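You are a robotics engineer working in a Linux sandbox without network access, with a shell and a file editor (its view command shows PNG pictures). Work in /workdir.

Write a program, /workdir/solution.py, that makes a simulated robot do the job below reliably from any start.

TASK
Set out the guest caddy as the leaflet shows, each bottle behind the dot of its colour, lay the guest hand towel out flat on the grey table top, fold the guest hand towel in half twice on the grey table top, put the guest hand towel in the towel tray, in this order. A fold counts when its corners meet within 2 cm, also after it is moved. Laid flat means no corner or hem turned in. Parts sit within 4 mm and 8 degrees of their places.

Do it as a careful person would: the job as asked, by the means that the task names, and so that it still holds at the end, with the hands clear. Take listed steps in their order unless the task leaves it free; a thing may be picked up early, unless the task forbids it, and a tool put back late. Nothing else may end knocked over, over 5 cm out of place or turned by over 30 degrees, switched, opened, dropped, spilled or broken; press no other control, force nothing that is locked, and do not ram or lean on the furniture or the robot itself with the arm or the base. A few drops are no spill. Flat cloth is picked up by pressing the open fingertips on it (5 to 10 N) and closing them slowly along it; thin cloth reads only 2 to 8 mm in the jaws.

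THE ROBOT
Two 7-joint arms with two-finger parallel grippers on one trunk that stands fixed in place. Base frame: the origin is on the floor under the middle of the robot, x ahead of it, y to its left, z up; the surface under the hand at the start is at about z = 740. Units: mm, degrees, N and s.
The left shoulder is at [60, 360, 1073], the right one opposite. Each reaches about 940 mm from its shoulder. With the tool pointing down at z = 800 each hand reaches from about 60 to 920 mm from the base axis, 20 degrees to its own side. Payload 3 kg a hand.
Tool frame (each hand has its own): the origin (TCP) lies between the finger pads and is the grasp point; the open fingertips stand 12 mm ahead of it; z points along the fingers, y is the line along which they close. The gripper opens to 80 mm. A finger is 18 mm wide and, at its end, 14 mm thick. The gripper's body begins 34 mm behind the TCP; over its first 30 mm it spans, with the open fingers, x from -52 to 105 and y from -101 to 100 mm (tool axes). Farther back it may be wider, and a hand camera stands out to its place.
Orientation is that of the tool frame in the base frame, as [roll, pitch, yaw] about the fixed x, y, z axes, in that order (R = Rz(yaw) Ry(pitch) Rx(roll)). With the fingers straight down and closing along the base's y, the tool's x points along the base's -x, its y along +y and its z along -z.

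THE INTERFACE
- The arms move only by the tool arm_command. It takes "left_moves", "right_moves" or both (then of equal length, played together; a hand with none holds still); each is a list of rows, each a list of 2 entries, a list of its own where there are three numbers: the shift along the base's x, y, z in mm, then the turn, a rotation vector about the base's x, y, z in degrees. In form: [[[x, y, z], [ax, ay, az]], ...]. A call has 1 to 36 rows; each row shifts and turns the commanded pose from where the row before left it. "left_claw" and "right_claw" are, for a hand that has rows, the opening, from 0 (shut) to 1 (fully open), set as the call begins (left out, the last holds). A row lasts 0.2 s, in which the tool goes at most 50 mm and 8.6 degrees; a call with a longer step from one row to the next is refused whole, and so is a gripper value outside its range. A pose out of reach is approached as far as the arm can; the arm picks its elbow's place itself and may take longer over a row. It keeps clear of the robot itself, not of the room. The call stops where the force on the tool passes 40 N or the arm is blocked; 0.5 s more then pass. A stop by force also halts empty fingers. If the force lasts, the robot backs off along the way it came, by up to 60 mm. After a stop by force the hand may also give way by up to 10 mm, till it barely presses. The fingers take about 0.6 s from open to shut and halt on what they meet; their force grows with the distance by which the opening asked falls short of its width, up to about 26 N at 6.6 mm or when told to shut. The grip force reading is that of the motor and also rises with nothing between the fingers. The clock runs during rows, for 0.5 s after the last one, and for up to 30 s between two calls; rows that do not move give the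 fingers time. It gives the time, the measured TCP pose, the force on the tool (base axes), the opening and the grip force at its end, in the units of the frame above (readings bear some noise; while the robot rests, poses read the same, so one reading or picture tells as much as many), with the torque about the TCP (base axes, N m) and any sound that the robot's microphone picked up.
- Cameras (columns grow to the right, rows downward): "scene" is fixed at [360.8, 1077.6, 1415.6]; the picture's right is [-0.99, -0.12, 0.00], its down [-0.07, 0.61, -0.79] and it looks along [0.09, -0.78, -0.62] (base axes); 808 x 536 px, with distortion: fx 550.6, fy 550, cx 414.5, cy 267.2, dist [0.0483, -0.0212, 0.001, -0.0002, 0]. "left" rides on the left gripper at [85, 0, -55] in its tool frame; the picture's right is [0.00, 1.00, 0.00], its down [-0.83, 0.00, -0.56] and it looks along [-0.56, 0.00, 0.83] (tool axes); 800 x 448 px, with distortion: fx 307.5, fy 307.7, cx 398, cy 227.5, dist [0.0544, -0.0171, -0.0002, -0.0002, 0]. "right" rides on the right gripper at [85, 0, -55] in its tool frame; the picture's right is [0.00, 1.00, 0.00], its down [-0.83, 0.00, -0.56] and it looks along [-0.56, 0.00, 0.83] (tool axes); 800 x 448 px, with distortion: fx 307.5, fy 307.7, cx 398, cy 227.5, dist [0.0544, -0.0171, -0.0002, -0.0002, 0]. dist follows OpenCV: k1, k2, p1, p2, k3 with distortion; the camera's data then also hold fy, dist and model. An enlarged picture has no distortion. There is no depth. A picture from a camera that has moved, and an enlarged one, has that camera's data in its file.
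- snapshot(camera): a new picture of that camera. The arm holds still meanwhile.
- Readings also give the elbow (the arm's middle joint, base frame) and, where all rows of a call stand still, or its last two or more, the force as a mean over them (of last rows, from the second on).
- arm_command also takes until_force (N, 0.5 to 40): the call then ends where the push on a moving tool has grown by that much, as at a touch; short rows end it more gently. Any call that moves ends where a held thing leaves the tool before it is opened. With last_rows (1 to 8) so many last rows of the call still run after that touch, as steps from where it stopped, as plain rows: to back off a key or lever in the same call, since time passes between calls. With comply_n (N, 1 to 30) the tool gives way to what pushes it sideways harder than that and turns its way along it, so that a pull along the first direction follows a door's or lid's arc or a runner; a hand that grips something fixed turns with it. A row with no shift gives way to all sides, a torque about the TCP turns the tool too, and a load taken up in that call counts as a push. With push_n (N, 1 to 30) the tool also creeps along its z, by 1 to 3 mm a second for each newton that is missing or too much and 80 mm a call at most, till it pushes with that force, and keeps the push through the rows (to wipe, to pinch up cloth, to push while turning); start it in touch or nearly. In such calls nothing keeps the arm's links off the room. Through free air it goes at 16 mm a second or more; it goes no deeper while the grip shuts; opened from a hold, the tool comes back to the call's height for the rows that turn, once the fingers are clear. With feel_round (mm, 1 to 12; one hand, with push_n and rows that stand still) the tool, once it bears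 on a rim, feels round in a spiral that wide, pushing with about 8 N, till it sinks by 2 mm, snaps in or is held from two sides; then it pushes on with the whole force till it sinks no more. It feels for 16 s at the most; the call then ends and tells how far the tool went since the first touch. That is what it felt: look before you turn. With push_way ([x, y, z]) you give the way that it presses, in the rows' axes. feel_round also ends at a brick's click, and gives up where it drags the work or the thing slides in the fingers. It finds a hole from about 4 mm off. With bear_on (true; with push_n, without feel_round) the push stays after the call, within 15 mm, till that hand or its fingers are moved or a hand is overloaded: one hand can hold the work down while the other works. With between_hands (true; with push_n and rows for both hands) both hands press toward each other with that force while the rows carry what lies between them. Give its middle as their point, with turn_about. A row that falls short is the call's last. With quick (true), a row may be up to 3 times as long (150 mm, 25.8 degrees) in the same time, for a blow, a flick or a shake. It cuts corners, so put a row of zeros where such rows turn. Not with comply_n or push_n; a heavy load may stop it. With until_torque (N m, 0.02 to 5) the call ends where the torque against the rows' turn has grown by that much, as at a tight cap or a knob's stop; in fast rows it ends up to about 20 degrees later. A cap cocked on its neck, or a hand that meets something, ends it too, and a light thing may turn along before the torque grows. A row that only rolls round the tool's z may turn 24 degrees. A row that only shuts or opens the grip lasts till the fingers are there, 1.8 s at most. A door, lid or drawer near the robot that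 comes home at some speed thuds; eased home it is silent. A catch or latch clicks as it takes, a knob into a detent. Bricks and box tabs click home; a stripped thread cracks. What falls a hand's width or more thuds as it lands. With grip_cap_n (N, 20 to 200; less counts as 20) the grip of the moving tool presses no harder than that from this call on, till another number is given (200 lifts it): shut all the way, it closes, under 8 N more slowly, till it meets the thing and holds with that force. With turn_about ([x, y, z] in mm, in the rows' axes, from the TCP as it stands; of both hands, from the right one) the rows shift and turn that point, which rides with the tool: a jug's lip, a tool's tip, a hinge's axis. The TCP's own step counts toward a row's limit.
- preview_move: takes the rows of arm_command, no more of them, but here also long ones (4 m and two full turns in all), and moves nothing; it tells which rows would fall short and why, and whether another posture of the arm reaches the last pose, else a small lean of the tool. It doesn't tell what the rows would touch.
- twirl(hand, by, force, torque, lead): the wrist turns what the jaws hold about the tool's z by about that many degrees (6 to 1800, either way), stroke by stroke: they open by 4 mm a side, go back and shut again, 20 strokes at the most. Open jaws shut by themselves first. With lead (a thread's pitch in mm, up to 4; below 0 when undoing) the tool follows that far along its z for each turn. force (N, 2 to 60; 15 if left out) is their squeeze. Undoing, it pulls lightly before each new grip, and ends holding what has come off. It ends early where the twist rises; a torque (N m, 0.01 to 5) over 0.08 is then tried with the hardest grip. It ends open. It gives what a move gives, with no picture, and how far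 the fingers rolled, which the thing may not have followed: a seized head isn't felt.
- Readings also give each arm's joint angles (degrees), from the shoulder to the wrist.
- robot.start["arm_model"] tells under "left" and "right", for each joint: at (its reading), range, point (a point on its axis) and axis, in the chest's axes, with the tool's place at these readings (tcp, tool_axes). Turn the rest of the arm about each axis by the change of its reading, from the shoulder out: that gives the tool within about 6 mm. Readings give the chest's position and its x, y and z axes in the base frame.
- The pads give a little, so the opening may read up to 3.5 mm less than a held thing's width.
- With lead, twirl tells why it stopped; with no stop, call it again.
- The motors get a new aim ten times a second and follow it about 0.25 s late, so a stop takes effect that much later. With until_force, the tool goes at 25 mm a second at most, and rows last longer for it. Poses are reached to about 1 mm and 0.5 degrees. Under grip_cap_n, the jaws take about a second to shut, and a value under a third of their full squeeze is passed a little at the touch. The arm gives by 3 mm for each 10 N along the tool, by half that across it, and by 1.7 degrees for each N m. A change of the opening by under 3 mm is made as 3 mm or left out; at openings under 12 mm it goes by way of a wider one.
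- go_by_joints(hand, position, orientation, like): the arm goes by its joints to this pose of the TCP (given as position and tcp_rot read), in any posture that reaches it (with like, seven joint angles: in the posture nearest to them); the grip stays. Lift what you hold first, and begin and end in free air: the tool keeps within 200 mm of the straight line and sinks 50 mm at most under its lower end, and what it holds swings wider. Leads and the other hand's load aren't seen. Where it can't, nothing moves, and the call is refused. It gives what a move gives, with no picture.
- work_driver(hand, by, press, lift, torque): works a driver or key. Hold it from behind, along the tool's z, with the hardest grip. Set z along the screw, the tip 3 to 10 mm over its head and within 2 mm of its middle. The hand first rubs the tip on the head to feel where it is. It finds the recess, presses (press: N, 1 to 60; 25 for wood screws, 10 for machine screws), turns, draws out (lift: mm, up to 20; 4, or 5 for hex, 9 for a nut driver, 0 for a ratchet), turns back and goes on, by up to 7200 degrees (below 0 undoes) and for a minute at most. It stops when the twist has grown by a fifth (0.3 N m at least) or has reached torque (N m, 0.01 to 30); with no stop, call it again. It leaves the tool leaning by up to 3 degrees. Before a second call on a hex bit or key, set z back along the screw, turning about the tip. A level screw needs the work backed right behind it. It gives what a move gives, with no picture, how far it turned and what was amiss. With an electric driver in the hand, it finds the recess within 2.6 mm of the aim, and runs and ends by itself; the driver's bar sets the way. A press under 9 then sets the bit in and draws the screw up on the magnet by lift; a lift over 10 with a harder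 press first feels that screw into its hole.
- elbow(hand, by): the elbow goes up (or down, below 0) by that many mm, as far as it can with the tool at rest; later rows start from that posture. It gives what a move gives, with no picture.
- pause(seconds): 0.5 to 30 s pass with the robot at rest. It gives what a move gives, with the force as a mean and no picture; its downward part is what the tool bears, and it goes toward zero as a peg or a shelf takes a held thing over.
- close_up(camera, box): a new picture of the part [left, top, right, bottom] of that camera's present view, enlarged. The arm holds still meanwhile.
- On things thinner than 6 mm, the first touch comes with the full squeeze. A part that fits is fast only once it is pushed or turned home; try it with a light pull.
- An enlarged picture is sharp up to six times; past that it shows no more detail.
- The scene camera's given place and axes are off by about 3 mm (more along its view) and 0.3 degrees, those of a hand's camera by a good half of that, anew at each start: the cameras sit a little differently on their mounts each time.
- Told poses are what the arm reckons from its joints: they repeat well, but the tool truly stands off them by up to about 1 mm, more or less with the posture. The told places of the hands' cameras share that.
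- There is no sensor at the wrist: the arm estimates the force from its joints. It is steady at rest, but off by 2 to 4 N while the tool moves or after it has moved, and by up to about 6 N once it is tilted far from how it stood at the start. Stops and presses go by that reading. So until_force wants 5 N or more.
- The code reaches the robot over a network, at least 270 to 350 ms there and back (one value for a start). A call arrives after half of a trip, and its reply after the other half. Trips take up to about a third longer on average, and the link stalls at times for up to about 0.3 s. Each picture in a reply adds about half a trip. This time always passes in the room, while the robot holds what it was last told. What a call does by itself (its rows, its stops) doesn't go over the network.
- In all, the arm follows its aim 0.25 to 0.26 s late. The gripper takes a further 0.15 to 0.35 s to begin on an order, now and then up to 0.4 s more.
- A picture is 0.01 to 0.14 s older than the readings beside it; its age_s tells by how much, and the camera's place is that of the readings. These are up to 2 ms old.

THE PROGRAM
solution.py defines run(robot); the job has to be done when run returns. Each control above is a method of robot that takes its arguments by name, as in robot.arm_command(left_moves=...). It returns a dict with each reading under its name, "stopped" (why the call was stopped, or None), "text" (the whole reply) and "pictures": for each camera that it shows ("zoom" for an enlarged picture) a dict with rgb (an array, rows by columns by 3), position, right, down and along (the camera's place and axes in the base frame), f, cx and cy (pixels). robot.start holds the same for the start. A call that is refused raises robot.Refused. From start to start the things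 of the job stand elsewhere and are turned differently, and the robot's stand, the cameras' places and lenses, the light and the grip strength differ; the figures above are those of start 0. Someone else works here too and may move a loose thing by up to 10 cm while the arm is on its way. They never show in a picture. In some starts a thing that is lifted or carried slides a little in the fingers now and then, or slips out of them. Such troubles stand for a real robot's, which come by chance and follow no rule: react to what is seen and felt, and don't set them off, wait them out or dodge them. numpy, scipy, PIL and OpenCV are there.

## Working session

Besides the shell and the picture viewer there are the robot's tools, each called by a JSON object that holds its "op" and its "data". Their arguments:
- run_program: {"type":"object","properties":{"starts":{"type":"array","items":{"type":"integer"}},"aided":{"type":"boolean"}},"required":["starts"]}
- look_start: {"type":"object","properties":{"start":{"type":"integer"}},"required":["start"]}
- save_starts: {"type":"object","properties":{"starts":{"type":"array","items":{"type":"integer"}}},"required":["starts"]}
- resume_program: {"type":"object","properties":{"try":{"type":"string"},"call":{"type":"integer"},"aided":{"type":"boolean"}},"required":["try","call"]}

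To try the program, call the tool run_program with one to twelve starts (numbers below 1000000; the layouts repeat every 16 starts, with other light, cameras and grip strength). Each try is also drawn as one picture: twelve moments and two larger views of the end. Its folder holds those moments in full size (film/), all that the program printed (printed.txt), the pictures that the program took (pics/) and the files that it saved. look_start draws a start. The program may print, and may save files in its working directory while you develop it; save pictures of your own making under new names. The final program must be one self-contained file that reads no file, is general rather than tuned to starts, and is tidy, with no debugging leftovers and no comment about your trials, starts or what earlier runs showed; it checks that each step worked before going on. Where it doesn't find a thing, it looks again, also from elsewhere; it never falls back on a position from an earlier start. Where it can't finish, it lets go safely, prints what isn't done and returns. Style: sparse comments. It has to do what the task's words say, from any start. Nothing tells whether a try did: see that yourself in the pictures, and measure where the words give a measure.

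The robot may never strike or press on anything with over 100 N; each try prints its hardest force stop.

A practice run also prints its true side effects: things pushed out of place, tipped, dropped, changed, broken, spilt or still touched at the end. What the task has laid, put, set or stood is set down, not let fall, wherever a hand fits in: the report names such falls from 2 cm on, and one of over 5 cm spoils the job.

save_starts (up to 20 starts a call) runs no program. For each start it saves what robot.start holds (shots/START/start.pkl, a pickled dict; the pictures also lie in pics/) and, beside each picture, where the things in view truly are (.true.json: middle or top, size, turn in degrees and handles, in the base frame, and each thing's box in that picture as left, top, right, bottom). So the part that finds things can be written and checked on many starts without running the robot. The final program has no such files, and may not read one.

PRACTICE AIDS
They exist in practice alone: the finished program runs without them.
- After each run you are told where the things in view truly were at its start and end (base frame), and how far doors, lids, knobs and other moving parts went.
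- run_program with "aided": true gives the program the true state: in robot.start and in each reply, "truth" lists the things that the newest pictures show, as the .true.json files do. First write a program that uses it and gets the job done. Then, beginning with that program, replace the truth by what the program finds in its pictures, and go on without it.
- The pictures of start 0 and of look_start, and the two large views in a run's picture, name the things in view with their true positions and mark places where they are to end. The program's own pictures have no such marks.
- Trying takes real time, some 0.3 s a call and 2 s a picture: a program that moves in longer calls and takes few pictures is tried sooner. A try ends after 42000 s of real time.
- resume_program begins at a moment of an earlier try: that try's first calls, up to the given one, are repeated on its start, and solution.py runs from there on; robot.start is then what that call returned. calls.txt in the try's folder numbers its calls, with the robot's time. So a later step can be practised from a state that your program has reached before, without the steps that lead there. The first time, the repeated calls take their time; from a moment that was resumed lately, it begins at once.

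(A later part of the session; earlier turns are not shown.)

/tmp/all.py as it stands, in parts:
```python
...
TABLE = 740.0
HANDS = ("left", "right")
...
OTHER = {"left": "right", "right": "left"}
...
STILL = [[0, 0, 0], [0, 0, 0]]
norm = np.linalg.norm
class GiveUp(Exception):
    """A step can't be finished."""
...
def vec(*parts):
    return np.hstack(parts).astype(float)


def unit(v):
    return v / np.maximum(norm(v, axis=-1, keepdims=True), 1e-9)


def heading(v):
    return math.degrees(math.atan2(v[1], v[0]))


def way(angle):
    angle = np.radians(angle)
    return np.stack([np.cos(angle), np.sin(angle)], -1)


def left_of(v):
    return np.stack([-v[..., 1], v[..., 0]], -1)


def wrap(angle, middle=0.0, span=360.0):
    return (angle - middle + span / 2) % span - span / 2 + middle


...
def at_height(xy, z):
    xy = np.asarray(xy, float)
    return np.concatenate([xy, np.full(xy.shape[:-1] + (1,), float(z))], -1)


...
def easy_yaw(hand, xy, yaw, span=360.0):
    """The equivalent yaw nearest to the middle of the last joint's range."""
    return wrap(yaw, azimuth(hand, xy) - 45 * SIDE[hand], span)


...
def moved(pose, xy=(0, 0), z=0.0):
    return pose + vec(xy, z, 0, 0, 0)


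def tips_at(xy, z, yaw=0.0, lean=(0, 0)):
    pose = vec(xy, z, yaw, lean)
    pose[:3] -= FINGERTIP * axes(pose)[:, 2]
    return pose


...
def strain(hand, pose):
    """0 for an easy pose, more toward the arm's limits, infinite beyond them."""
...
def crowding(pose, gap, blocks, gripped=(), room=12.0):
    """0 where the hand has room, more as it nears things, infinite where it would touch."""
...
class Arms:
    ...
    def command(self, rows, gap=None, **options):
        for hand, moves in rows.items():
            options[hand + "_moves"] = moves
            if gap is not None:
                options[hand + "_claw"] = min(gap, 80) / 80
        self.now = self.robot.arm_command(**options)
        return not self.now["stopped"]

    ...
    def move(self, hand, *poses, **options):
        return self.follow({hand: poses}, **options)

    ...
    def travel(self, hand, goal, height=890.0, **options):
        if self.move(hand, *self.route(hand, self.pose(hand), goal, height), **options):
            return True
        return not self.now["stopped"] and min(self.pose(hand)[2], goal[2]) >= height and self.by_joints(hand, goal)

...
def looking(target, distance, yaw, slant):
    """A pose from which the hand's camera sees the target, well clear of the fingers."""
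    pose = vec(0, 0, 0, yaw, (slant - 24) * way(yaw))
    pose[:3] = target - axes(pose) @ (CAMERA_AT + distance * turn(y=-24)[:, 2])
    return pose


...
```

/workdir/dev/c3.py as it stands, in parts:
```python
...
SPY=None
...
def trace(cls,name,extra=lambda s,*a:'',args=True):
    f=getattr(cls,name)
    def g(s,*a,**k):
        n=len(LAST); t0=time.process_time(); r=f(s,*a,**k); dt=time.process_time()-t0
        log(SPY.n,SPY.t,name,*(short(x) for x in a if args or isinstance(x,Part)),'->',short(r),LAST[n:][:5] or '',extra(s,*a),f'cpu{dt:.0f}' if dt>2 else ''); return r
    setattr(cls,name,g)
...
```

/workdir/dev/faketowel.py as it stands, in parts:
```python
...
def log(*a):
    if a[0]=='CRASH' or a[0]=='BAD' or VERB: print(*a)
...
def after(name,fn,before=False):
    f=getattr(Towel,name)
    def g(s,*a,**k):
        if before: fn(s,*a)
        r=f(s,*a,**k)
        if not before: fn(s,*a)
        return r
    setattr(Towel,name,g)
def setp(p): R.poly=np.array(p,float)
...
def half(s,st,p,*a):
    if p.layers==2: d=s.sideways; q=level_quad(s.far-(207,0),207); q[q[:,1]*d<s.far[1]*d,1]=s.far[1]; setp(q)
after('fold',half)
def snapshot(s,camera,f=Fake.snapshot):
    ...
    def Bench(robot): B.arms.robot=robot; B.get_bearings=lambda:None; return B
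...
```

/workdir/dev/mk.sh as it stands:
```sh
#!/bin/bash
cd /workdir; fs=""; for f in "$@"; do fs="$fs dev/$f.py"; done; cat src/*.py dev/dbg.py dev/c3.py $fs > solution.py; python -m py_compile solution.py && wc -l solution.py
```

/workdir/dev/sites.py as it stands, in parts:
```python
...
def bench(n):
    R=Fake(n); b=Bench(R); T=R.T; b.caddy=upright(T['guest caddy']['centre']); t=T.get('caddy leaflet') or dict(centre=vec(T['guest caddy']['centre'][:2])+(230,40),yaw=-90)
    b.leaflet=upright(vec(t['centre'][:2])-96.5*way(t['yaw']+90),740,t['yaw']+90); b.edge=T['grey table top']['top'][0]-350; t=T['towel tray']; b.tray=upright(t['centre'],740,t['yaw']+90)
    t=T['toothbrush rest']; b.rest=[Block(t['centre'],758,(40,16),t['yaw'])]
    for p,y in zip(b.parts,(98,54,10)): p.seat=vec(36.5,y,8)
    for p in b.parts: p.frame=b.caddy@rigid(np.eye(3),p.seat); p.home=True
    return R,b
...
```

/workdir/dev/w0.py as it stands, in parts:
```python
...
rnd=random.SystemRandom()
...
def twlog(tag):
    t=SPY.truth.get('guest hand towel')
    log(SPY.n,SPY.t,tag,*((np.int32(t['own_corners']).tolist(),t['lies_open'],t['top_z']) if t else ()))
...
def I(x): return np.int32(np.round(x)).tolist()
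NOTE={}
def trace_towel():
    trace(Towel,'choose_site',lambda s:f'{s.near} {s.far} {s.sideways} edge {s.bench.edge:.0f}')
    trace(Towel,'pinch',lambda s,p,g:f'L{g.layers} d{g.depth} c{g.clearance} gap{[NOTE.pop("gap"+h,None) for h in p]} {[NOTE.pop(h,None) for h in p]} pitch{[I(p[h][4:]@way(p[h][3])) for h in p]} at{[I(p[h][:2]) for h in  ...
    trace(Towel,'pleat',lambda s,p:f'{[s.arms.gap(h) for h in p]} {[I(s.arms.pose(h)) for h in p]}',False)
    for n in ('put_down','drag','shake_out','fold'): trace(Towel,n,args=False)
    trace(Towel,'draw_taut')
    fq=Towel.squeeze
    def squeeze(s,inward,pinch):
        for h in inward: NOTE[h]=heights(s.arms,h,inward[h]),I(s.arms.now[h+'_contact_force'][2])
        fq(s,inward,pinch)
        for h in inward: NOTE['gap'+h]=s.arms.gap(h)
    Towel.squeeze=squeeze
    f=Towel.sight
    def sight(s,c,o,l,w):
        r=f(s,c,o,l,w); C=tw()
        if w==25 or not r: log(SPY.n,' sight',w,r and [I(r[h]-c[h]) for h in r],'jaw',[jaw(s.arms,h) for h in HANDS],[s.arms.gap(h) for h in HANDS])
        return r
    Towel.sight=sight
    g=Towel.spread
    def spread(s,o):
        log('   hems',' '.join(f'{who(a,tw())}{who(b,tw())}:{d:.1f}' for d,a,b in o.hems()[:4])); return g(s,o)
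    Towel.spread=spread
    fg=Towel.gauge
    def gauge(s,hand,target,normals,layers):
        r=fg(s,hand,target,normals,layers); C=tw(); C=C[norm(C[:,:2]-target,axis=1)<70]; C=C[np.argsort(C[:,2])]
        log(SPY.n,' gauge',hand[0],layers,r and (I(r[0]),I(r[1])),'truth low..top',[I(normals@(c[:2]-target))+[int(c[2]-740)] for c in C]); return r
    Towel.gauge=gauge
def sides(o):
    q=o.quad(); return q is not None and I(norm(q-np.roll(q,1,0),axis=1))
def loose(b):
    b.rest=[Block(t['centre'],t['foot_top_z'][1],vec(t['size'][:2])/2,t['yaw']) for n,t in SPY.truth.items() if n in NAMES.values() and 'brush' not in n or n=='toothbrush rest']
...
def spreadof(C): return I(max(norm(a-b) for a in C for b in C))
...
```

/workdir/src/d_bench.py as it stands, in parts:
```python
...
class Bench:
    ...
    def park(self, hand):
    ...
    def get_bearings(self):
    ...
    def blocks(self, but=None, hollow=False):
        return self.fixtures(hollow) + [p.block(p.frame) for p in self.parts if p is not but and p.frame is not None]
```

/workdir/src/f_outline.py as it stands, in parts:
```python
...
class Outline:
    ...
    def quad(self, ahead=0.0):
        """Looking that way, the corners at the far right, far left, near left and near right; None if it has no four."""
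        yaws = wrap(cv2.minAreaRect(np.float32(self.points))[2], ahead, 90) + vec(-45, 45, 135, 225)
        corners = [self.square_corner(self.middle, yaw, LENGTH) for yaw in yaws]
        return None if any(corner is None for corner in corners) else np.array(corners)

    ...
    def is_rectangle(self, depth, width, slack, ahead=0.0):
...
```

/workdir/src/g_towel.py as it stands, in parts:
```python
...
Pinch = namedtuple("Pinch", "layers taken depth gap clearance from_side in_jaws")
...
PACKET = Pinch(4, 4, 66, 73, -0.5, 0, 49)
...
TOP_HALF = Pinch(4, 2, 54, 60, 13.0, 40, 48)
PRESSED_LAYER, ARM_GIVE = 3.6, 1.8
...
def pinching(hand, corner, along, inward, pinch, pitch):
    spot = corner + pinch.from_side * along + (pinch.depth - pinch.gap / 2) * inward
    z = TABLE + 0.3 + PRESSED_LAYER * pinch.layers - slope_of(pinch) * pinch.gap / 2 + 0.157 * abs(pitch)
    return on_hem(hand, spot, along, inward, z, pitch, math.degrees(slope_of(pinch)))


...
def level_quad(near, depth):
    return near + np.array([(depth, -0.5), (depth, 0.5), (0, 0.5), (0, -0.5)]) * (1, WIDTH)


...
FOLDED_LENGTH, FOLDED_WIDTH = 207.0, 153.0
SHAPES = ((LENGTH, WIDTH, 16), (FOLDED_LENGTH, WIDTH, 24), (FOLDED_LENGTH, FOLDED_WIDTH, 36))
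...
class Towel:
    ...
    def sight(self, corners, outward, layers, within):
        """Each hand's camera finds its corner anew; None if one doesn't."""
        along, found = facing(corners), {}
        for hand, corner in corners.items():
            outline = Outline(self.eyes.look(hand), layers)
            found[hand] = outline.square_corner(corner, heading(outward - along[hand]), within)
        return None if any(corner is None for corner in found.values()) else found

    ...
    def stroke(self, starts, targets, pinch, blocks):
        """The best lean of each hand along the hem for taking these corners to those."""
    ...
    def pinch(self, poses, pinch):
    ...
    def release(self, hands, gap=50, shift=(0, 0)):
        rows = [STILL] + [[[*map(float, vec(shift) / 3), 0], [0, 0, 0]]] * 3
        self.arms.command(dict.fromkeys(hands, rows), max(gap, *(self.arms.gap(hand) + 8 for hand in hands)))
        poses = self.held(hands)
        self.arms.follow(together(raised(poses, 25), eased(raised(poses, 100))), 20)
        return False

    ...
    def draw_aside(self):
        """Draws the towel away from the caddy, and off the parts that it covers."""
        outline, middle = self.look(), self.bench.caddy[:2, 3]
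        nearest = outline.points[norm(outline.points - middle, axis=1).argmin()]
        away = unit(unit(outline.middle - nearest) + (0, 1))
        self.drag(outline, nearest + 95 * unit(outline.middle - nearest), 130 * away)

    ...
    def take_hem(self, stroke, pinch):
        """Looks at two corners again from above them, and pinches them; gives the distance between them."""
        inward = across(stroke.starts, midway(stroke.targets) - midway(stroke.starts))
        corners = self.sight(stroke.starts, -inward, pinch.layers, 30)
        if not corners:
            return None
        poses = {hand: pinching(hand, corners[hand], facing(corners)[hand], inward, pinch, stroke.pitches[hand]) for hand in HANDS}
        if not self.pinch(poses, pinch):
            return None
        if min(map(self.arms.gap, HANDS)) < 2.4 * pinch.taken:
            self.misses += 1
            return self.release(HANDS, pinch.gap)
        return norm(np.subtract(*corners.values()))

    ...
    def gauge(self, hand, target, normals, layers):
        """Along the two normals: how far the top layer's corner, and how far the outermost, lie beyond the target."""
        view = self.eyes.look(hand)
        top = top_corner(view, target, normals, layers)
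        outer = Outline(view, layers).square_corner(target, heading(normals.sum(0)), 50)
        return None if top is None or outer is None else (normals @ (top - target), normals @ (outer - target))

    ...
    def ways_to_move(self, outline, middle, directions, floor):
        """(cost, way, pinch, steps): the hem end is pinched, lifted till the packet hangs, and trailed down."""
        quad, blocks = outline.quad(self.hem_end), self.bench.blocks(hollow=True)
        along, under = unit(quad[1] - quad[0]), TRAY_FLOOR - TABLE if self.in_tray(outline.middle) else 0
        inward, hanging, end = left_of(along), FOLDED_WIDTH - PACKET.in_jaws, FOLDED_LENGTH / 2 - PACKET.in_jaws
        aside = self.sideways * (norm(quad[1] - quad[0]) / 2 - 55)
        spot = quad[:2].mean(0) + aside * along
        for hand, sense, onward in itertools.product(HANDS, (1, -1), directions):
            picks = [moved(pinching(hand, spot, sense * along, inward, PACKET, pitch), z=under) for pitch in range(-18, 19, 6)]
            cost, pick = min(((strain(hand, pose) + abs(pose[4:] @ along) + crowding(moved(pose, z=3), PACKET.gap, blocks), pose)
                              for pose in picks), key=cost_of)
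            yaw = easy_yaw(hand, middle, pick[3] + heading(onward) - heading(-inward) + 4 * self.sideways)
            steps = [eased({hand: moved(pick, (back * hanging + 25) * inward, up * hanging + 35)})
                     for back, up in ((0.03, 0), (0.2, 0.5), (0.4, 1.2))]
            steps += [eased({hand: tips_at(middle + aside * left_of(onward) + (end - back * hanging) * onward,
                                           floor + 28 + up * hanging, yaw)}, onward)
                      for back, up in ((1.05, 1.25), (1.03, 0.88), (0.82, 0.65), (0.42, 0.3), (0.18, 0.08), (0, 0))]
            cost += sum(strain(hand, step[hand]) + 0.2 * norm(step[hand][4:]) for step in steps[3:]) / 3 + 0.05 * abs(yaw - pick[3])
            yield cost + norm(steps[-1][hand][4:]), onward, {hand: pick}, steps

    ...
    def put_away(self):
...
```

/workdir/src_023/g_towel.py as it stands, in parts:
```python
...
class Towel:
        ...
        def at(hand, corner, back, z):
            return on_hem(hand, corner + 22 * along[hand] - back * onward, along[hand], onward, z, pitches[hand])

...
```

```bash
cd /workdir; python - <<'E'
p='src/g_towel.py'; s=open(p).read()
s=s.replace("left_of(along), FOLDED_WIDTH - PACKET.in_jaws, FOLDED_LENGTH / 2 - PACKET.in_jaws","left_of(along), FOLDED_LENGTH - PACKET.in_jaws, FOLDED_LENGTH / 2 - PACKET.in_jaws - 8")
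s=s.replace("tips_at(middle + aside * left_of(onward) + (end - back * hanging) * onward,\n                                           floor","tips_at(middle + (aside - 14 * self.sideways) * left_of(onward) + (end - back * hanging) * onward,\n                                           floor")
open(p,'w').write(s)
p='dev/w0.py'; s=open(p).read()
s=s.replace("'drag','shake_out','fold')","'drag','shake_out','scatter','open_packet','transfer','draw_aside')").replace("f'L{g.layers} d{g.depth} c{g.clearance} gap","f'L{g.layers}/{g.taken} d{g.depth} gap")
s=s.replace("def sides(o):\n    q=o.quad();","def sides(o,a=0):\n    q=o.quad(a);")
open(p,'w').write(s)
E
cat > dev/w6.py <<'E'
def axes_of(T,o):
    q=o.quad(T.hem_end); i=int(T.sideways>0); X=unit(q[0]-q[3]+q[1]-q[2]); return q[i],np.array([X,T.sideways*left_of(X)])
def state(T,N):
    C=tw()[T.order]; return [I([*(N@(c-C[0])[:2]),c[2]-740]) for c in C],spreadof(C[:,:2])
def above(T,c,N,floor):
    b=T.bench; hand=min(HANDS,key=lambda h:norm(b.arms.pose(h)[:2]-c)); tgt=vec(c-5*N.sum(0),floor+15)
    cost,pose=min(((strain(hand,p)+.3*abs(p[3]-b.arms.pose(hand)[3])/3,p) for k in (-N[0],-N[1],-N.sum(0)) for p in [looking(tgt,200,easy_yaw(hand,c,heading(k)+180),0)]),key=cost_of)
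    b.arms.travel(hand,pose,850,gap=80); T.gauge(hand,c,N,4); return hand
def best(T,hand,opts,gap):
    bl=T.bench.blocks(hollow=True)
    cost,p=min(((strain(hand,p)+.3*norm(p[4:])+.05*abs(p[3]-T.arms.pose(hand)[3])+crowding(moved(p,z=2),gap,bl,room=4),p) for p in opts),key=cost_of)
    return p if cost<math.inf else None
def down(T,hand,p,gap):
    A=T.arms; A.travel(hand,moved(p,z=45),850,gap=gap); A.move(hand,p,step=8,until_force=8); return A.pose(hand)[2]<p[2]+3
def trial(T,hand,kind,N,floor,k):
    A=T.arms; C=tw()[T.order]; L=C[:,:2]@N.T; X,Y=N; at=lambda x,y:x*X+y*Y; u=floor-TABLE
    if kind in('nudge','nudge2'):
        gap=0 if kind=='nudge' else 70; m=rnd.choice([3,-3])-6*k; x=L[2,0]-14-gap/2; y0=L[:,1].max()+3+9+3; y1=L[3,1]+3+9+m
        p=best(T,hand,[tips_at(at(x,y0),floor+7,easy_yaw(hand,C[0],heading(s*Y)),a*Y+r*X) for s in(1,-1) for a in(0,-10,10) for r in((0,-15,15) if not gap else(0,))],gap)
        if p is None: return 'no room'
        if down(T,hand,p,gap): A.move(hand,moved(p,(y1-y0)*Y),moved(p,(y1-y0)*Y),step=3); A.move(hand,moved(p,(y1-y0+6)*Y,10),moved(p,z=60),step=10)
        else: A.move(hand,moved(p,z=60)); return 'blocked'
        return m
    if kind=='pat':
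        p=best(T,hand,[tips_at(at(L[3,0]-16,L[3,1]-12),floor+16,easy_yaw(hand,C[0],heading(s*Y)),a*Y+r*X) for s in(1,-1) for a in(0,-15,15) for r in(0,-15,15)],0)
        if p is None: return 'no room'
        A.travel(hand,moved(p,z=45),850,gap=0); A.move(hand,p,step=5,until_force=6); A.move(hand,moved(p,z=60),step=15); return
    P={'pin':PACKET._replace(from_side=16,clearance=7),'shift':TOP_HALF._replace(from_side=20),'pull':Pinch(4,1,44,50,18.5,20,40)}[kind]
    if kind=='pull': P=P._replace(clearance=14); edge=at(*(L[3]+3)); u+=3.5
    else: edge=at(L[2,0]+3,L[2:,1].max()+3)
    p=best(T,hand,[moved(pinching(hand,edge-(s<0)*2*P.from_side*X,-s*X,-Y,P,a),z=u) for s in(1,-1) for a in range(-24,25,12)],P.gap)
    if p is None: return 'no room'
    A.travel(hand,moved(p,z=80),850,gap=80)
    if kind=='pin':
        if down(T,hand,moved(p,z=10),P.gap):
            A.move(hand,moved(p,z=-ARM_GIVE),step=2); m=rnd.choice([3,-5])-6*k; d=np.clip(L[2,1]-L[3,1]-m+7,8,45)
            A.command({hand:[[(-d/4*vec(Y,0)).tolist(),[0,0,0]]]*2+[STILL]*2},P.gap-d); T.release([hand],P.gap); return m
        return T.release([hand])
    if not T.pinch({hand:p},P): return 'miss'
    d=vec(0,12) if kind=='pull' else (L[0]+L[1]-L[2]-L[3])/2
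    q=A.pose(hand); A.move(hand,moved(q,z=8),moved(q,at(*d),8),moved(q,at(*d),4),step=4); T.release([hand],P.gap+6); return I(d)
def square_up(T,o,floor):
    tray=floor>TABLE
    if not o.is_rectangle(*SHAPES[2],T.hem_end): twlog('no packet'); return False
    c,N=axes_of(T,o); F=T.bench.tray
    log(SPY.n,SPY.t,'TRAY' if tray else 'ERR2',*state(T,N),sides(o,T.hem_end),*([I(N@(o.middle-F[:2,3])),I(wrap(heading(N[0])-heading(F[:,0]),0,180))] if tray else []))
    hand=above(T,c,N,floor)
    if spreadof(tw()[:,:2])>45: return False
    if tray or rnd.random()<.5:
        kind=rnd.choice(['nudge']*4+['nudge2','pin','pin','pull'])
        for k,kind in [(0,'pat')]*(rnd.random()<.3)+[(0,kind),(1,kind),(0,'shift')]:
            L=tw()[T.order][:,:2]@N.T
            if kind=='shift' and norm(L[0]+L[1]-L[2]-L[3])<12 or k and (L[2,1]-L[3,1]<11 or kind=='pull'): continue
            c0=tw()[T.order[0]]; r=trial(T,hand,kind,N,floor,k); above(T,c,N,floor)
            log(SPY.n,SPY.t,'TRIAL',kind,k,r,*state(T,N),'L1 moved',I(N@(tw()[T.order[0]]-c0)[:2]))
    return not tray
Towel.square_up=square_up
_ff=Towel.first_fold
def first_fold(T,o):
    global SET_ASIDE
    C=tw(); i=np.argsort(C[:,0]); B,A=(sorted(j,key=lambda k:-C[k,1]*T.sideways) for j in(i[:2],i[2:])); T.order=[A[0],B[0],B[1],A[1]]
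    SET_ASIDE=rnd.choice([(4.,14.),(7.,16.)]); r=_ff(T,o); C=tw()[T.order]
    log(SPY.n,SPY.t,'ERR1',SET_ASIDE,r,I(C[1]-C[0]),I(C[2]-C[3]))
    if r and not NOTE.get('peeled') and rnd.random()<(.25 if SPY.t<300 else 0): NOTE['peeled']=1; return 0
    return r
Towel.first_fold=first_fold
_lk=Towel.look
def look(T,layers=1):
    if SPY.t>LIMIT: raise GiveUp('time')
    o=_lk(T,layers); twlog(f'look a{o.area:.2f} {sides(o,T.hem_end)}'); return o
Towel.look=look
LIMIT=760
FULL=[(681,420),(592,119),(646,365),(393,395),(603,386)]
_run=run
@guarded
def run(robot):
    global LIMIT
    trace_towel(); trace(Caddy,'set_out',args=False); trace(Caddy,'put_in')
    t=SPY.truth.get('towel tray')
    if t and any(norm(vec(t['centre'][:2])-f)<6 for f in FULL):
        LIMIT=850; log('FULL'); return _run(robot)
    b=Bench(robot); b.get_bearings(); loose(b); T=Towel(b)
    try: T.put_away()
    except GiveUp as e: log('GIVEUP',e)
E
cat > dev/w6t.py <<'E'
_tr=Towel.transfer
def transfer(T,o,m,d,f):
    r=_tr(T,o,m,d,f); X=way(T.hem_end); R.poly=m+np.array([(103,-76),(103,76),(-103,76),(-103,-76)])@np.array([X,left_of(X)]); return r
Towel.transfer=transfer
def tw(): 
    return at_height(R.poly[1]+np.array([(0,0),(1,5),(3,16),(0,-2)]),750) if len(R.poly)==4 and cv2.contourArea(np.float32(R.poly))<4e4 else at_height(np.resize(R.poly,(4,2)),743)
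Towel.scatter=lambda s,st:5
Bench.find_tray=lambda s:0
@guarded
def run(robot):
    trace_towel(); b=Bench(robot); T=Towel(b); T.draw_aside()
    try: T.put_away()
    except GiveUp as e: log('GIVEUP',e)
E
python - <<'E'
p='/workdir/dev/faketowel.py'; s=open(p).read()
s=s.replace("    if p.layers==2: d=s.sideways;","    if p.layers==4: setp(level_quad(s.far-(207,0),207))\n    if p.layers==2: d=s.sideways;").replace("after('fold',half)","after('turn_over',half)")
open(p,'w').write(s)
E
python dev/faketowel.py w0.py,w6.py,w6t.py 6 -v 2>&1 | cut -c1-170 | head -70
```

```text
layout 6
3 0.0 look a0.34 [193, 204, 212, 224] [[413, 118, 743], [471, -97, 743], [642, -51, 743], [656, -1, 743]] 1 750
10 0.0 pleat -> True  [11] [[542, 16, 748, 0, 0, 0]] 
13 0.0 drag -> True   
13 0.0 draw_aside -> None [0.0]  
13 0.0 choose_site -> None  [416.  22.] [616. -18.] 1 edge 388 cpu3
16 0.0 look a0.34 [193, 203, 213, 224] [[413, 118, 743], [471, -97, 743], [642, -51, 743], [656, -1, 743]] 1 750
   hems -0:4.8 01:5.0 -0:6.3 -1:6.4
25 0.0 pinch -> True  L1/1 d34 gap[11, 11] [([3.2, 1.0], 0), ([5.0, 2.9], 0)] pitch[6, 18] at[[630, 109], [431, 109]] 
28 0.0 draw_taut 110.00 -> 188.00   
36 0.0 look a1.00 [412, 299, 411, 299] [[827, -126, 743], [827, 170, 743], [416, 170, 743], [416, -126, 743]] 1 750
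47 0.0 pinch -> True  L1/1 d34 gap[11, 11] [([2.2, 0.0], 0), ([2.2, 0.0], 0)] pitch[0, 0] at[[430, 152], [427, -108]] 
53  sight 25 [[1, -2], [1, 1]] jaw [[], []] [11, 11]
56 0.0 scatter -> 5   
56 0.0 ERR1 (4.0, 14.0) 1 [-207, 0, 0] [-207, 0, 0]
59 0.0 look a0.49 [206, 295, 206, 295] [[616, -166, 743], [616, 130, 743], [409, 130, 743], [409, -166, 743]] 1 750
71 0.0 pinch -> True  L2/2 d56 gap[11, 11] [([9.6, 3.7], 0), ([6.9, 0.8], 0)] pitch[24, 6] at[[416, -142], [604, -144]] 
77  sight 25 [[2, 0], [-2, 0]] jaw [[], []] [11, 11]
84 0.0 look a0.23 [198, 143, 197, 142] [[616, -18, 743], [616, 130, 743], [409, 130, 743], [409, -18, 743]] 1 750
84 0.0 ERR2 [[0, 0, 10], [2, 11, 10], [-1, -7, 10], [-1, -5, 10]] 18 [198, 143, 197, 142]
BAD ['above', 'travel', 'move'] right [609.3 100.6 925.8  -0.  -22.5   0. ] 699 -85
86  gauge r 4 None truth low..top [[9, 2, 10], [10, 7, 10], [12, 18, 10], [9, 0, 10]]
BAD ['trial', 'travel', 'move'] right [643.1 119.1 865.1  -0.  -15.   -1.2] 714 -84
BAD ['above', 'travel', 'move'] right [643.1 118.1 868.5  -0.  -15.   -1.2] 713 -84
95  gauge r 4 None truth low..top [[9, 2, 10], [10, 7, 10], [12, 18, 10], [9, 0, 10]]
95 0.0 TRIAL pin 0 3 [[0, 0, 10], [2, 11, 10], [-1, -7, 10], [-1, -5, 10]] 18 L1 moved [0, 0]
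BAD ['trial', 'travel', 'move'] right [642.7 120.3 865.1  -0.  -18.   -0.3] 721 -85
103 0.0 pinch -> True  L4/2 d54 gap[11] [([13.0, 11.7], 0)] pitch[0] at[[599, 110]] 
BAD ['above', 'travel', 'move'] right [643.2 116.4 870.9  -0.  -18.   -0.3] 719 -84
108  gauge r 4 None truth low..top [[9, 2, 10], [10, 7, 10], [12, 18, 10], [9, 0, 10]]
108 0.0 TRIAL shift 0 [2, 12] [[0, 0, 10], [2, 11, 10], [-1, -7, 10], [-1, -5, 10]] 18 L1 moved [0, 0]
BAD ['look_at', 'travel', 'move'] right [657.3 123.9 897.6  -0.  -24.    0. ] 754 -84
110 0.0 look a0.23 [196, 142, 197, 142] [[616, -18, 743], [616, 130, 743], [409, 130, 743], [409, -18, 743]] 1 750
112 0.0 look a0.23 [198, 143, 198, 143] [[616, -18, 743], [616, 130, 743], [409, 130, 743], [409, -18, 743]] 1 750
122 0.0 pinch -> True  L4/4 d66 gap[11] [([13.4, -0.1], 0)] pitch[0] at[[580, 74]] 
BAD ['transfer', 'transfer', 'carry'] left [686.3 370.5 786.  -64.    0.    0. ] 544 -20
127 0.0 transfer -> True   
129 0.0 look a0.23 [197, 147, 198, 146] [[767, 319, 743], [711, 460, 743], [520, 382, 743], [576, 241, 743]] 1 750
129 0.0 TRAY [[0, 0, 10], [6, 9, 10], [-4, -6, 10], [-3, -4, 10]] 18 [197, 147, 198, 146] [-2, 2] 0
131  gauge l 4 None truth low..top [[6, 0, 10], [9, 5, 10], [15, 14, 10], [6, -1, 10]]
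133  gauge l 4 None truth low..top [[6, 0, 10], [9, 5, 10], [15, 14, 10], [6, -1, 10]]
133 0.0 TRIAL nudge 0 no room [[0, 0, 10], [6, 9, 10], [-4, -6, 10], [-3, -4, 10]] 18 L1 moved [0, 0]
BAD ['square_up', 'trial', 'pinch'] left [702.4 434.1 784.7  22.    0.4  -1. ] 564 60
BAD ['square_up', 'trial', 'pinch'] left [702.4 434.1 781.1  22.    0.4  -1. ] 564 60
141 0.0 pinch -> True  L4/2 d54 gap[11] [([19.0, 17.7], 0)] pitch[0] at[[702, 434]] 
BAD ['square_up', 'trial', 'move'] left [712.5 409.1 777.1  22.    0.4  -1. ] 572 63
BAD ['square_up', 'trial', 'release'] left [714.5 420.6 785.3  22.    0.4  -1. ] 574 62
146  gauge l 4 None truth low..top [[6, 0, 10], [9, 5, 10], [15, 14, 10], [6, -1, 10]]
146 0.0 TRIAL shift 0 [6, 10] [[0, 0, 10], [6, 9, 10], [-4, -6, 10], [-3, -4, 10]] 18 L1 moved [0, 0]
148 0.0 look a0.23 [197, 146, 197, 146] [[767, 319, 743], [711, 460, 743], [520, 382, 743], [576, 241, 743]] 1 750
BAD ['transfer', 'transfer', 'pinch'] left [700.2 395.9 793.6 -68.   -9.1  -3.7] 591 -26
BAD ['transfer', 'transfer', 'pinch'] left [700.2 395.9 775.3 -68.   -9.1  -3.7] 593 -26
157 0.0 pinch -> True  L4/4 d66 gap[11] [([19.4, 5.9], 0)] pitch[0] at[[700, 396]] 
BAD ['transfer', 'transfer', 'carry'] left [672.1 384.6 775.5 -68.   -9.1  -3.7] 565 -25
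162 0.0 transfer -> True   
165 0.0 look a0.23 [196, 146, 196, 146] [[615, -22, 743], [615, 130, 743], [409, 130, 743], [409, -22, 743]] 1 750
170  sight 30 None jaw [[], []] [80.0, 80.0]
174 0.0 look a0.46 [198, 283, 196, 283] [[616, -166, 743], [616, 130, 743], [409, 130, 743], [409, -166, 743]] 1 750
174 0.0 open_packet -> 1 [0.0, 0.0, 0.0]  
176 0.0 look a0.49 [206, 295, 205, 295] [[616, -166, 743], [616, 130, 743], [409, 130, 743], [409, -166, 743]] 1 750
188 0.0 pinch -> True  L2/2 d56 gap[11, 11] [([9.6, 3.7], 0), ([6.9, 0.8], 0)] pitch[24, 6] at[[416, -142], [605, -145]] 
194  sight 25 [[1, 0], [-1, 1]] jaw [[], []] [11, 11]
201 0.0 look a0.23 [197, 143, 197, 143] [[616, -18, 743], [616, 130, 743], [409, 130, 743], [409, -18, 743]] 1 750
201 0.0 ERR2 [[0, 0, 10], [2, 11, 10], [-1, -7, 10], [-1, -5, 10]] 18 [197, 143, 197, 143]
BAD ['above', 'travel', 'move'] right [609.1 100.4 925.8  -0.  -22.5   0. ] 699 -85
203  gauge r 4 None truth low..top [[9, 2, 10], [10, 7, 10], [12, 18, 10], [9, 0, 10]]
BAD ['trial', 'travel', 'move'] right [642.8 122.4 865.1  22.5 -18.    0. ] 722 -62
BAD ['above', 'travel', 'move'] right [628.5 121.1 860.1  45.  -12.    0. ] 691 -40
208  gauge r 4 None truth low..top [[9, 2, 10], [10, 7, 10], [12, 18, 10], [9, 0, 10]]
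208 0.0 TRIAL pat 0 None [[0, 0, 10], [2, 11, 10], [-1, -7, 10], [-1, -5, 10]] 18 L1 moved [0, 0]
```

```bash
cd /workdir; python - <<'E'
p='src/g_towel.py'; s=open(p).read()
s=s.replace("corners = self.sight(stroke.starts, -inward, pinch.layers, 30)\n","corners = stroke.starts if pinch.taken < pinch.layers else self.sight(stroke.starts, -inward, pinch.layers, 30)\n")
open(p,'w').write(s)
p='dev/w6.py'; s=open(p).read()
s=s.replace("hand=min(HANDS,key=lambda h:norm(b.arms.pose(h)[:2]-c));","hand=HANDS[int(c[1]<-70)]; b.park(OTHER[hand]);").replace("L[:,1].max()+3+9+3","L[:,1].max()+3+9+1.5")
open(p,'w').write(s)
p='dev/w6t.py'; s=open(p).read()
s=s.replace("R.poly=m+np.array","R.poly=m-T.sideways*20*left_of(X)+np.array")
open(p,'w').write(s)
E
for n in 6 0 13; do timeout 170 python dev/faketowel.py w0.py,w6.py,w6t.py $n -v > /tmp/f$n.txt 2>&1 & done; wait; for n in 6 0 13; do grep -h "CRASH\|Error\|TRIAL\|L4/2.*,.*,.*,\|GIVEUP\|open_packet\|None jaw\|BAD .*turn_over\|BAD .*above\|File" /tmp/f$n.txt | cut -c1-130 | head -16; done
```

```text
93 0.0 TRIAL nudge 0 -3 [[0, 0, 10], [2, 11, 10], [-1, -7, 10], [-1, -5, 10]] 18 L1 moved [0, 0]
101 0.0 pinch -> True  L4/2 d54 gap[11] [([13.0, 11.7], 0)] pitch[0] at[[599, 110]] 
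106 0.0 TRIAL shift 0 [2, 12] [[0, 0, 10], [2, 11, 10], [-1, -7, 10], [-1, -5, 10]] 18 L1 moved [0, 0]
139 0.0 TRIAL pin 0 3 [[0, 0, 10], [6, 9, 10], [-4, -6, 10], [-3, -4, 10]] 18 L1 moved [0, 0]
147 0.0 pinch -> True  L4/2 d54 gap[11] [([19.0, 17.7], 0)] pitch[0] at[[710, 416]] 
152 0.0 TRIAL shift 0 [6, 10] [[0, 0, 10], [6, 9, 10], [-4, -6, 10], [-3, -4, 10]] 18 L1 moved [0, 0]
181 0.0 pinch -> True  L4/2 d54 gap[11, 11] [([17.6, 16.4], 0), ([14.8, 13.6], 0)] pitch[30, 12] at[[445, 85], [569, 85]] 
186 0.0 open_packet -> 1 [0.0, 0.0]  
248 0.0 TRIAL nudge 0 3 [[0, 0, 10], [6, 9, 10], [-4, -6, 10], [-3, -4, 10]] 18 L1 moved [0, 0]
256 0.0 pinch -> True  L4/2 d54 gap[11] [([19.0, 17.7], 0)] pitch[0] at[[710, 416]] 
261 0.0 TRIAL shift 0 [6, 10] [[0, 0, 10], [6, 9, 10], [-4, -6, 10], [-3, -4, 10]] 18 L1 moved [0, 0]
290 0.0 pinch -> True  L4/2 d54 gap[11, 11] [([17.6, 16.4], 0), ([14.8, 13.6], 0)] pitch[30, 12] at[[445, 85], [569, 85]] 
295 0.0 open_packet -> 1 [0.0, 0.0]  
360 0.0 TRIAL pin 0 -5 [[0, 0, 10], [6, 9, 10], [-4, -6, 10], [-3, -4, 10]] 18 L1 moved [0, 0]
368 0.0 pinch -> True  L4/2 d54 gap[11] [([19.0, 17.7], 0)] pitch[0] at[[710, 416]] 
373 0.0 TRIAL shift 0 [6, 10] [[0, 0, 10], [6, 9, 10], [-4, -6, 10], [-3, -4, 10]] 18 L1 moved [0, 0]
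111 0.0 TRIAL pat 0 None [[0, 0, 10], [2, 11, 10], [-1, -7, 10], [-1, -5, 10]] 18 L1 moved [0, 0]
120 0.0 TRIAL pin 0 3 [[0, 0, 10], [2, 11, 10], [-1, -7, 10], [-1, -5, 10]] 18 L1 moved [0, 0]
128 0.0 pinch -> True  L4/2 d54 gap[11] [([13.0, 11.7], 0)] pitch[0] at[[547, 374]] 
133 0.0 TRIAL shift 0 [2, 12] [[0, 0, 10], [2, 11, 10], [-1, -7, 10], [-1, -5, 10]] 18 L1 moved [0, 0]
160 0.0 TRIAL pat 0 None [[0, 0, 10], [3, 11, 10], [-1, -7, 10], [-1, -5, 10]] 18 L1 moved [0, 0]
169 0.0 TRIAL pin 0 3 [[0, 0, 10], [3, 11, 10], [-1, -7, 10], [-1, -5, 10]] 18 L1 moved [0, 0]
177 0.0 pinch -> True  L4/2 d54 gap[11] [([19.0, 17.7], 0)] pitch[0] at[[579, 633]] 
182 0.0 TRIAL shift 0 [3, 11] [[0, 0, 10], [3, 11, 10], [-1, -7, 10], [-1, -5, 10]] 18 L1 moved [0, 0]
210 0.0 pinch -> True  L4/2 d54 gap[11, 11] [([14.8, 13.6], 0), ([17.6, 16.4], 0)] pitch[12, 30] at[[519, 349], [396, 349]] 
215 0.0 open_packet -> 1 [0.0, 0.0]  
251 0.0 TRIAL pat 0 None [[0, 0, 10], [2, 11, 10], [-1, -7, 10], [-1, -5, 10]] 18 L1 moved [0, 0]
260 0.0 TRIAL pin 0 -5 [[0, 0, 10], [2, 11, 10], [-1, -7, 10], [-1, -5, 10]] 18 L1 moved [0, 0]
268 0.0 pinch -> True  L4/2 d54 gap[11] [([13.0, 11.7], 0)] pitch[0] at[[547, 374]] 
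273 0.0 TRIAL shift 0 [2, 12] [[0, 0, 10], [2, 11, 10], [-1, -7, 10], [-1, -5, 10]] 18 L1 moved [0, 0]
300 0.0 TRIAL pat 0 None [[0, 0, 10], [3, 11, 10], [-1, -7, 10], [-1, -5, 10]] 18 L1 moved [0, 0]
306 0.0 TRIAL nudge 0 -3 [[0, 0, 10], [3, 11, 10], [-1, -7, 10], [-1, -5, 10]] 18 L1 moved [0, 0]
BAD ['turn_over', 'take_hem', 'pinch'] left [235.4 136.4 797.8 -89.7   2.7   6. ] 218 7
BAD ['turn_over', 'take_hem', 'pinch'] right [ 236.9 -120.3  796.9   90.3    2.7    0. ] 216 -8
BAD ['turn_over', 'take_hem', 'pinch'] left [235.4 136.4 788.6 -89.7   2.7   6. ] 221 7
BAD ['turn_over', 'take_hem', 'pinch'] right [ 236.9 -120.3  787.8   90.3    2.7    0. ] 220 -8
BAD ['turn_over', 'take_hem', 'pinch'] left [235.4 136.4 797.8 -89.7   2.7   6. ] 218 7
BAD ['turn_over', 'take_hem', 'pinch'] right [ 236.9 -120.3  796.9   90.3    2.7    0. ] 216 -8
BAD ['turn_over', 'take_hem', 'pinch'] left [235.4 136.4 788.6 -89.7   2.7   6. ] 221 7
BAD ['turn_over', 'take_hem', 'pinch'] right [ 236.9 -120.3  787.8   90.3    2.7    0. ] 220 -8
155 0.0 TRIAL nudge 0 3 [[0, 0, 10], [-1, 2, 10], [7, -15, 10], [2, -5, 10]] 18 L1 moved [0, 0]
163 0.0 pinch -> True  L4/2 d54 gap[11] [([19.0, 17.7], 0)] pitch[0] at[[451, 536]] 
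168 0.0 TRIAL shift 0 [-5, 11] [[0, 0, 10], [-1, 2, 10], [7, -15, 10], [2, -5, 10]] 18 L1 moved [0, 0]
196 0.0 pinch -> True  L4/2 d54 gap[11, 11] [([15.8, 14.5], 0), ([16.7, 15.5], 0)] pitch[18, 24] at[[420, -53], [293, -53]] 
201 0.0 open_packet -> 1 [0.0, 0.0]  
238 0.0 TRIAL nudge 0 -3 [[0, 0, 10], [0, 2, 10], [3, -16, 10], [1, -5, 10]] 18 L1 moved [0, 0]
246 0.0 pinch -> True  L4/2 d54 gap[11] [([13.0, 11.7], 0)] pitch[0] at[[450, 76]] 
251 0.0 TRIAL shift 0 [-2, 12] [[0, 0, 10], [0, 2, 10], [3, -16, 10], [1, -5, 10]] 18 L1 moved [0, 0]
```

```bash
cd /workdir; dev/mk.sh w0 w6
```

```text
2301 solution.py
```

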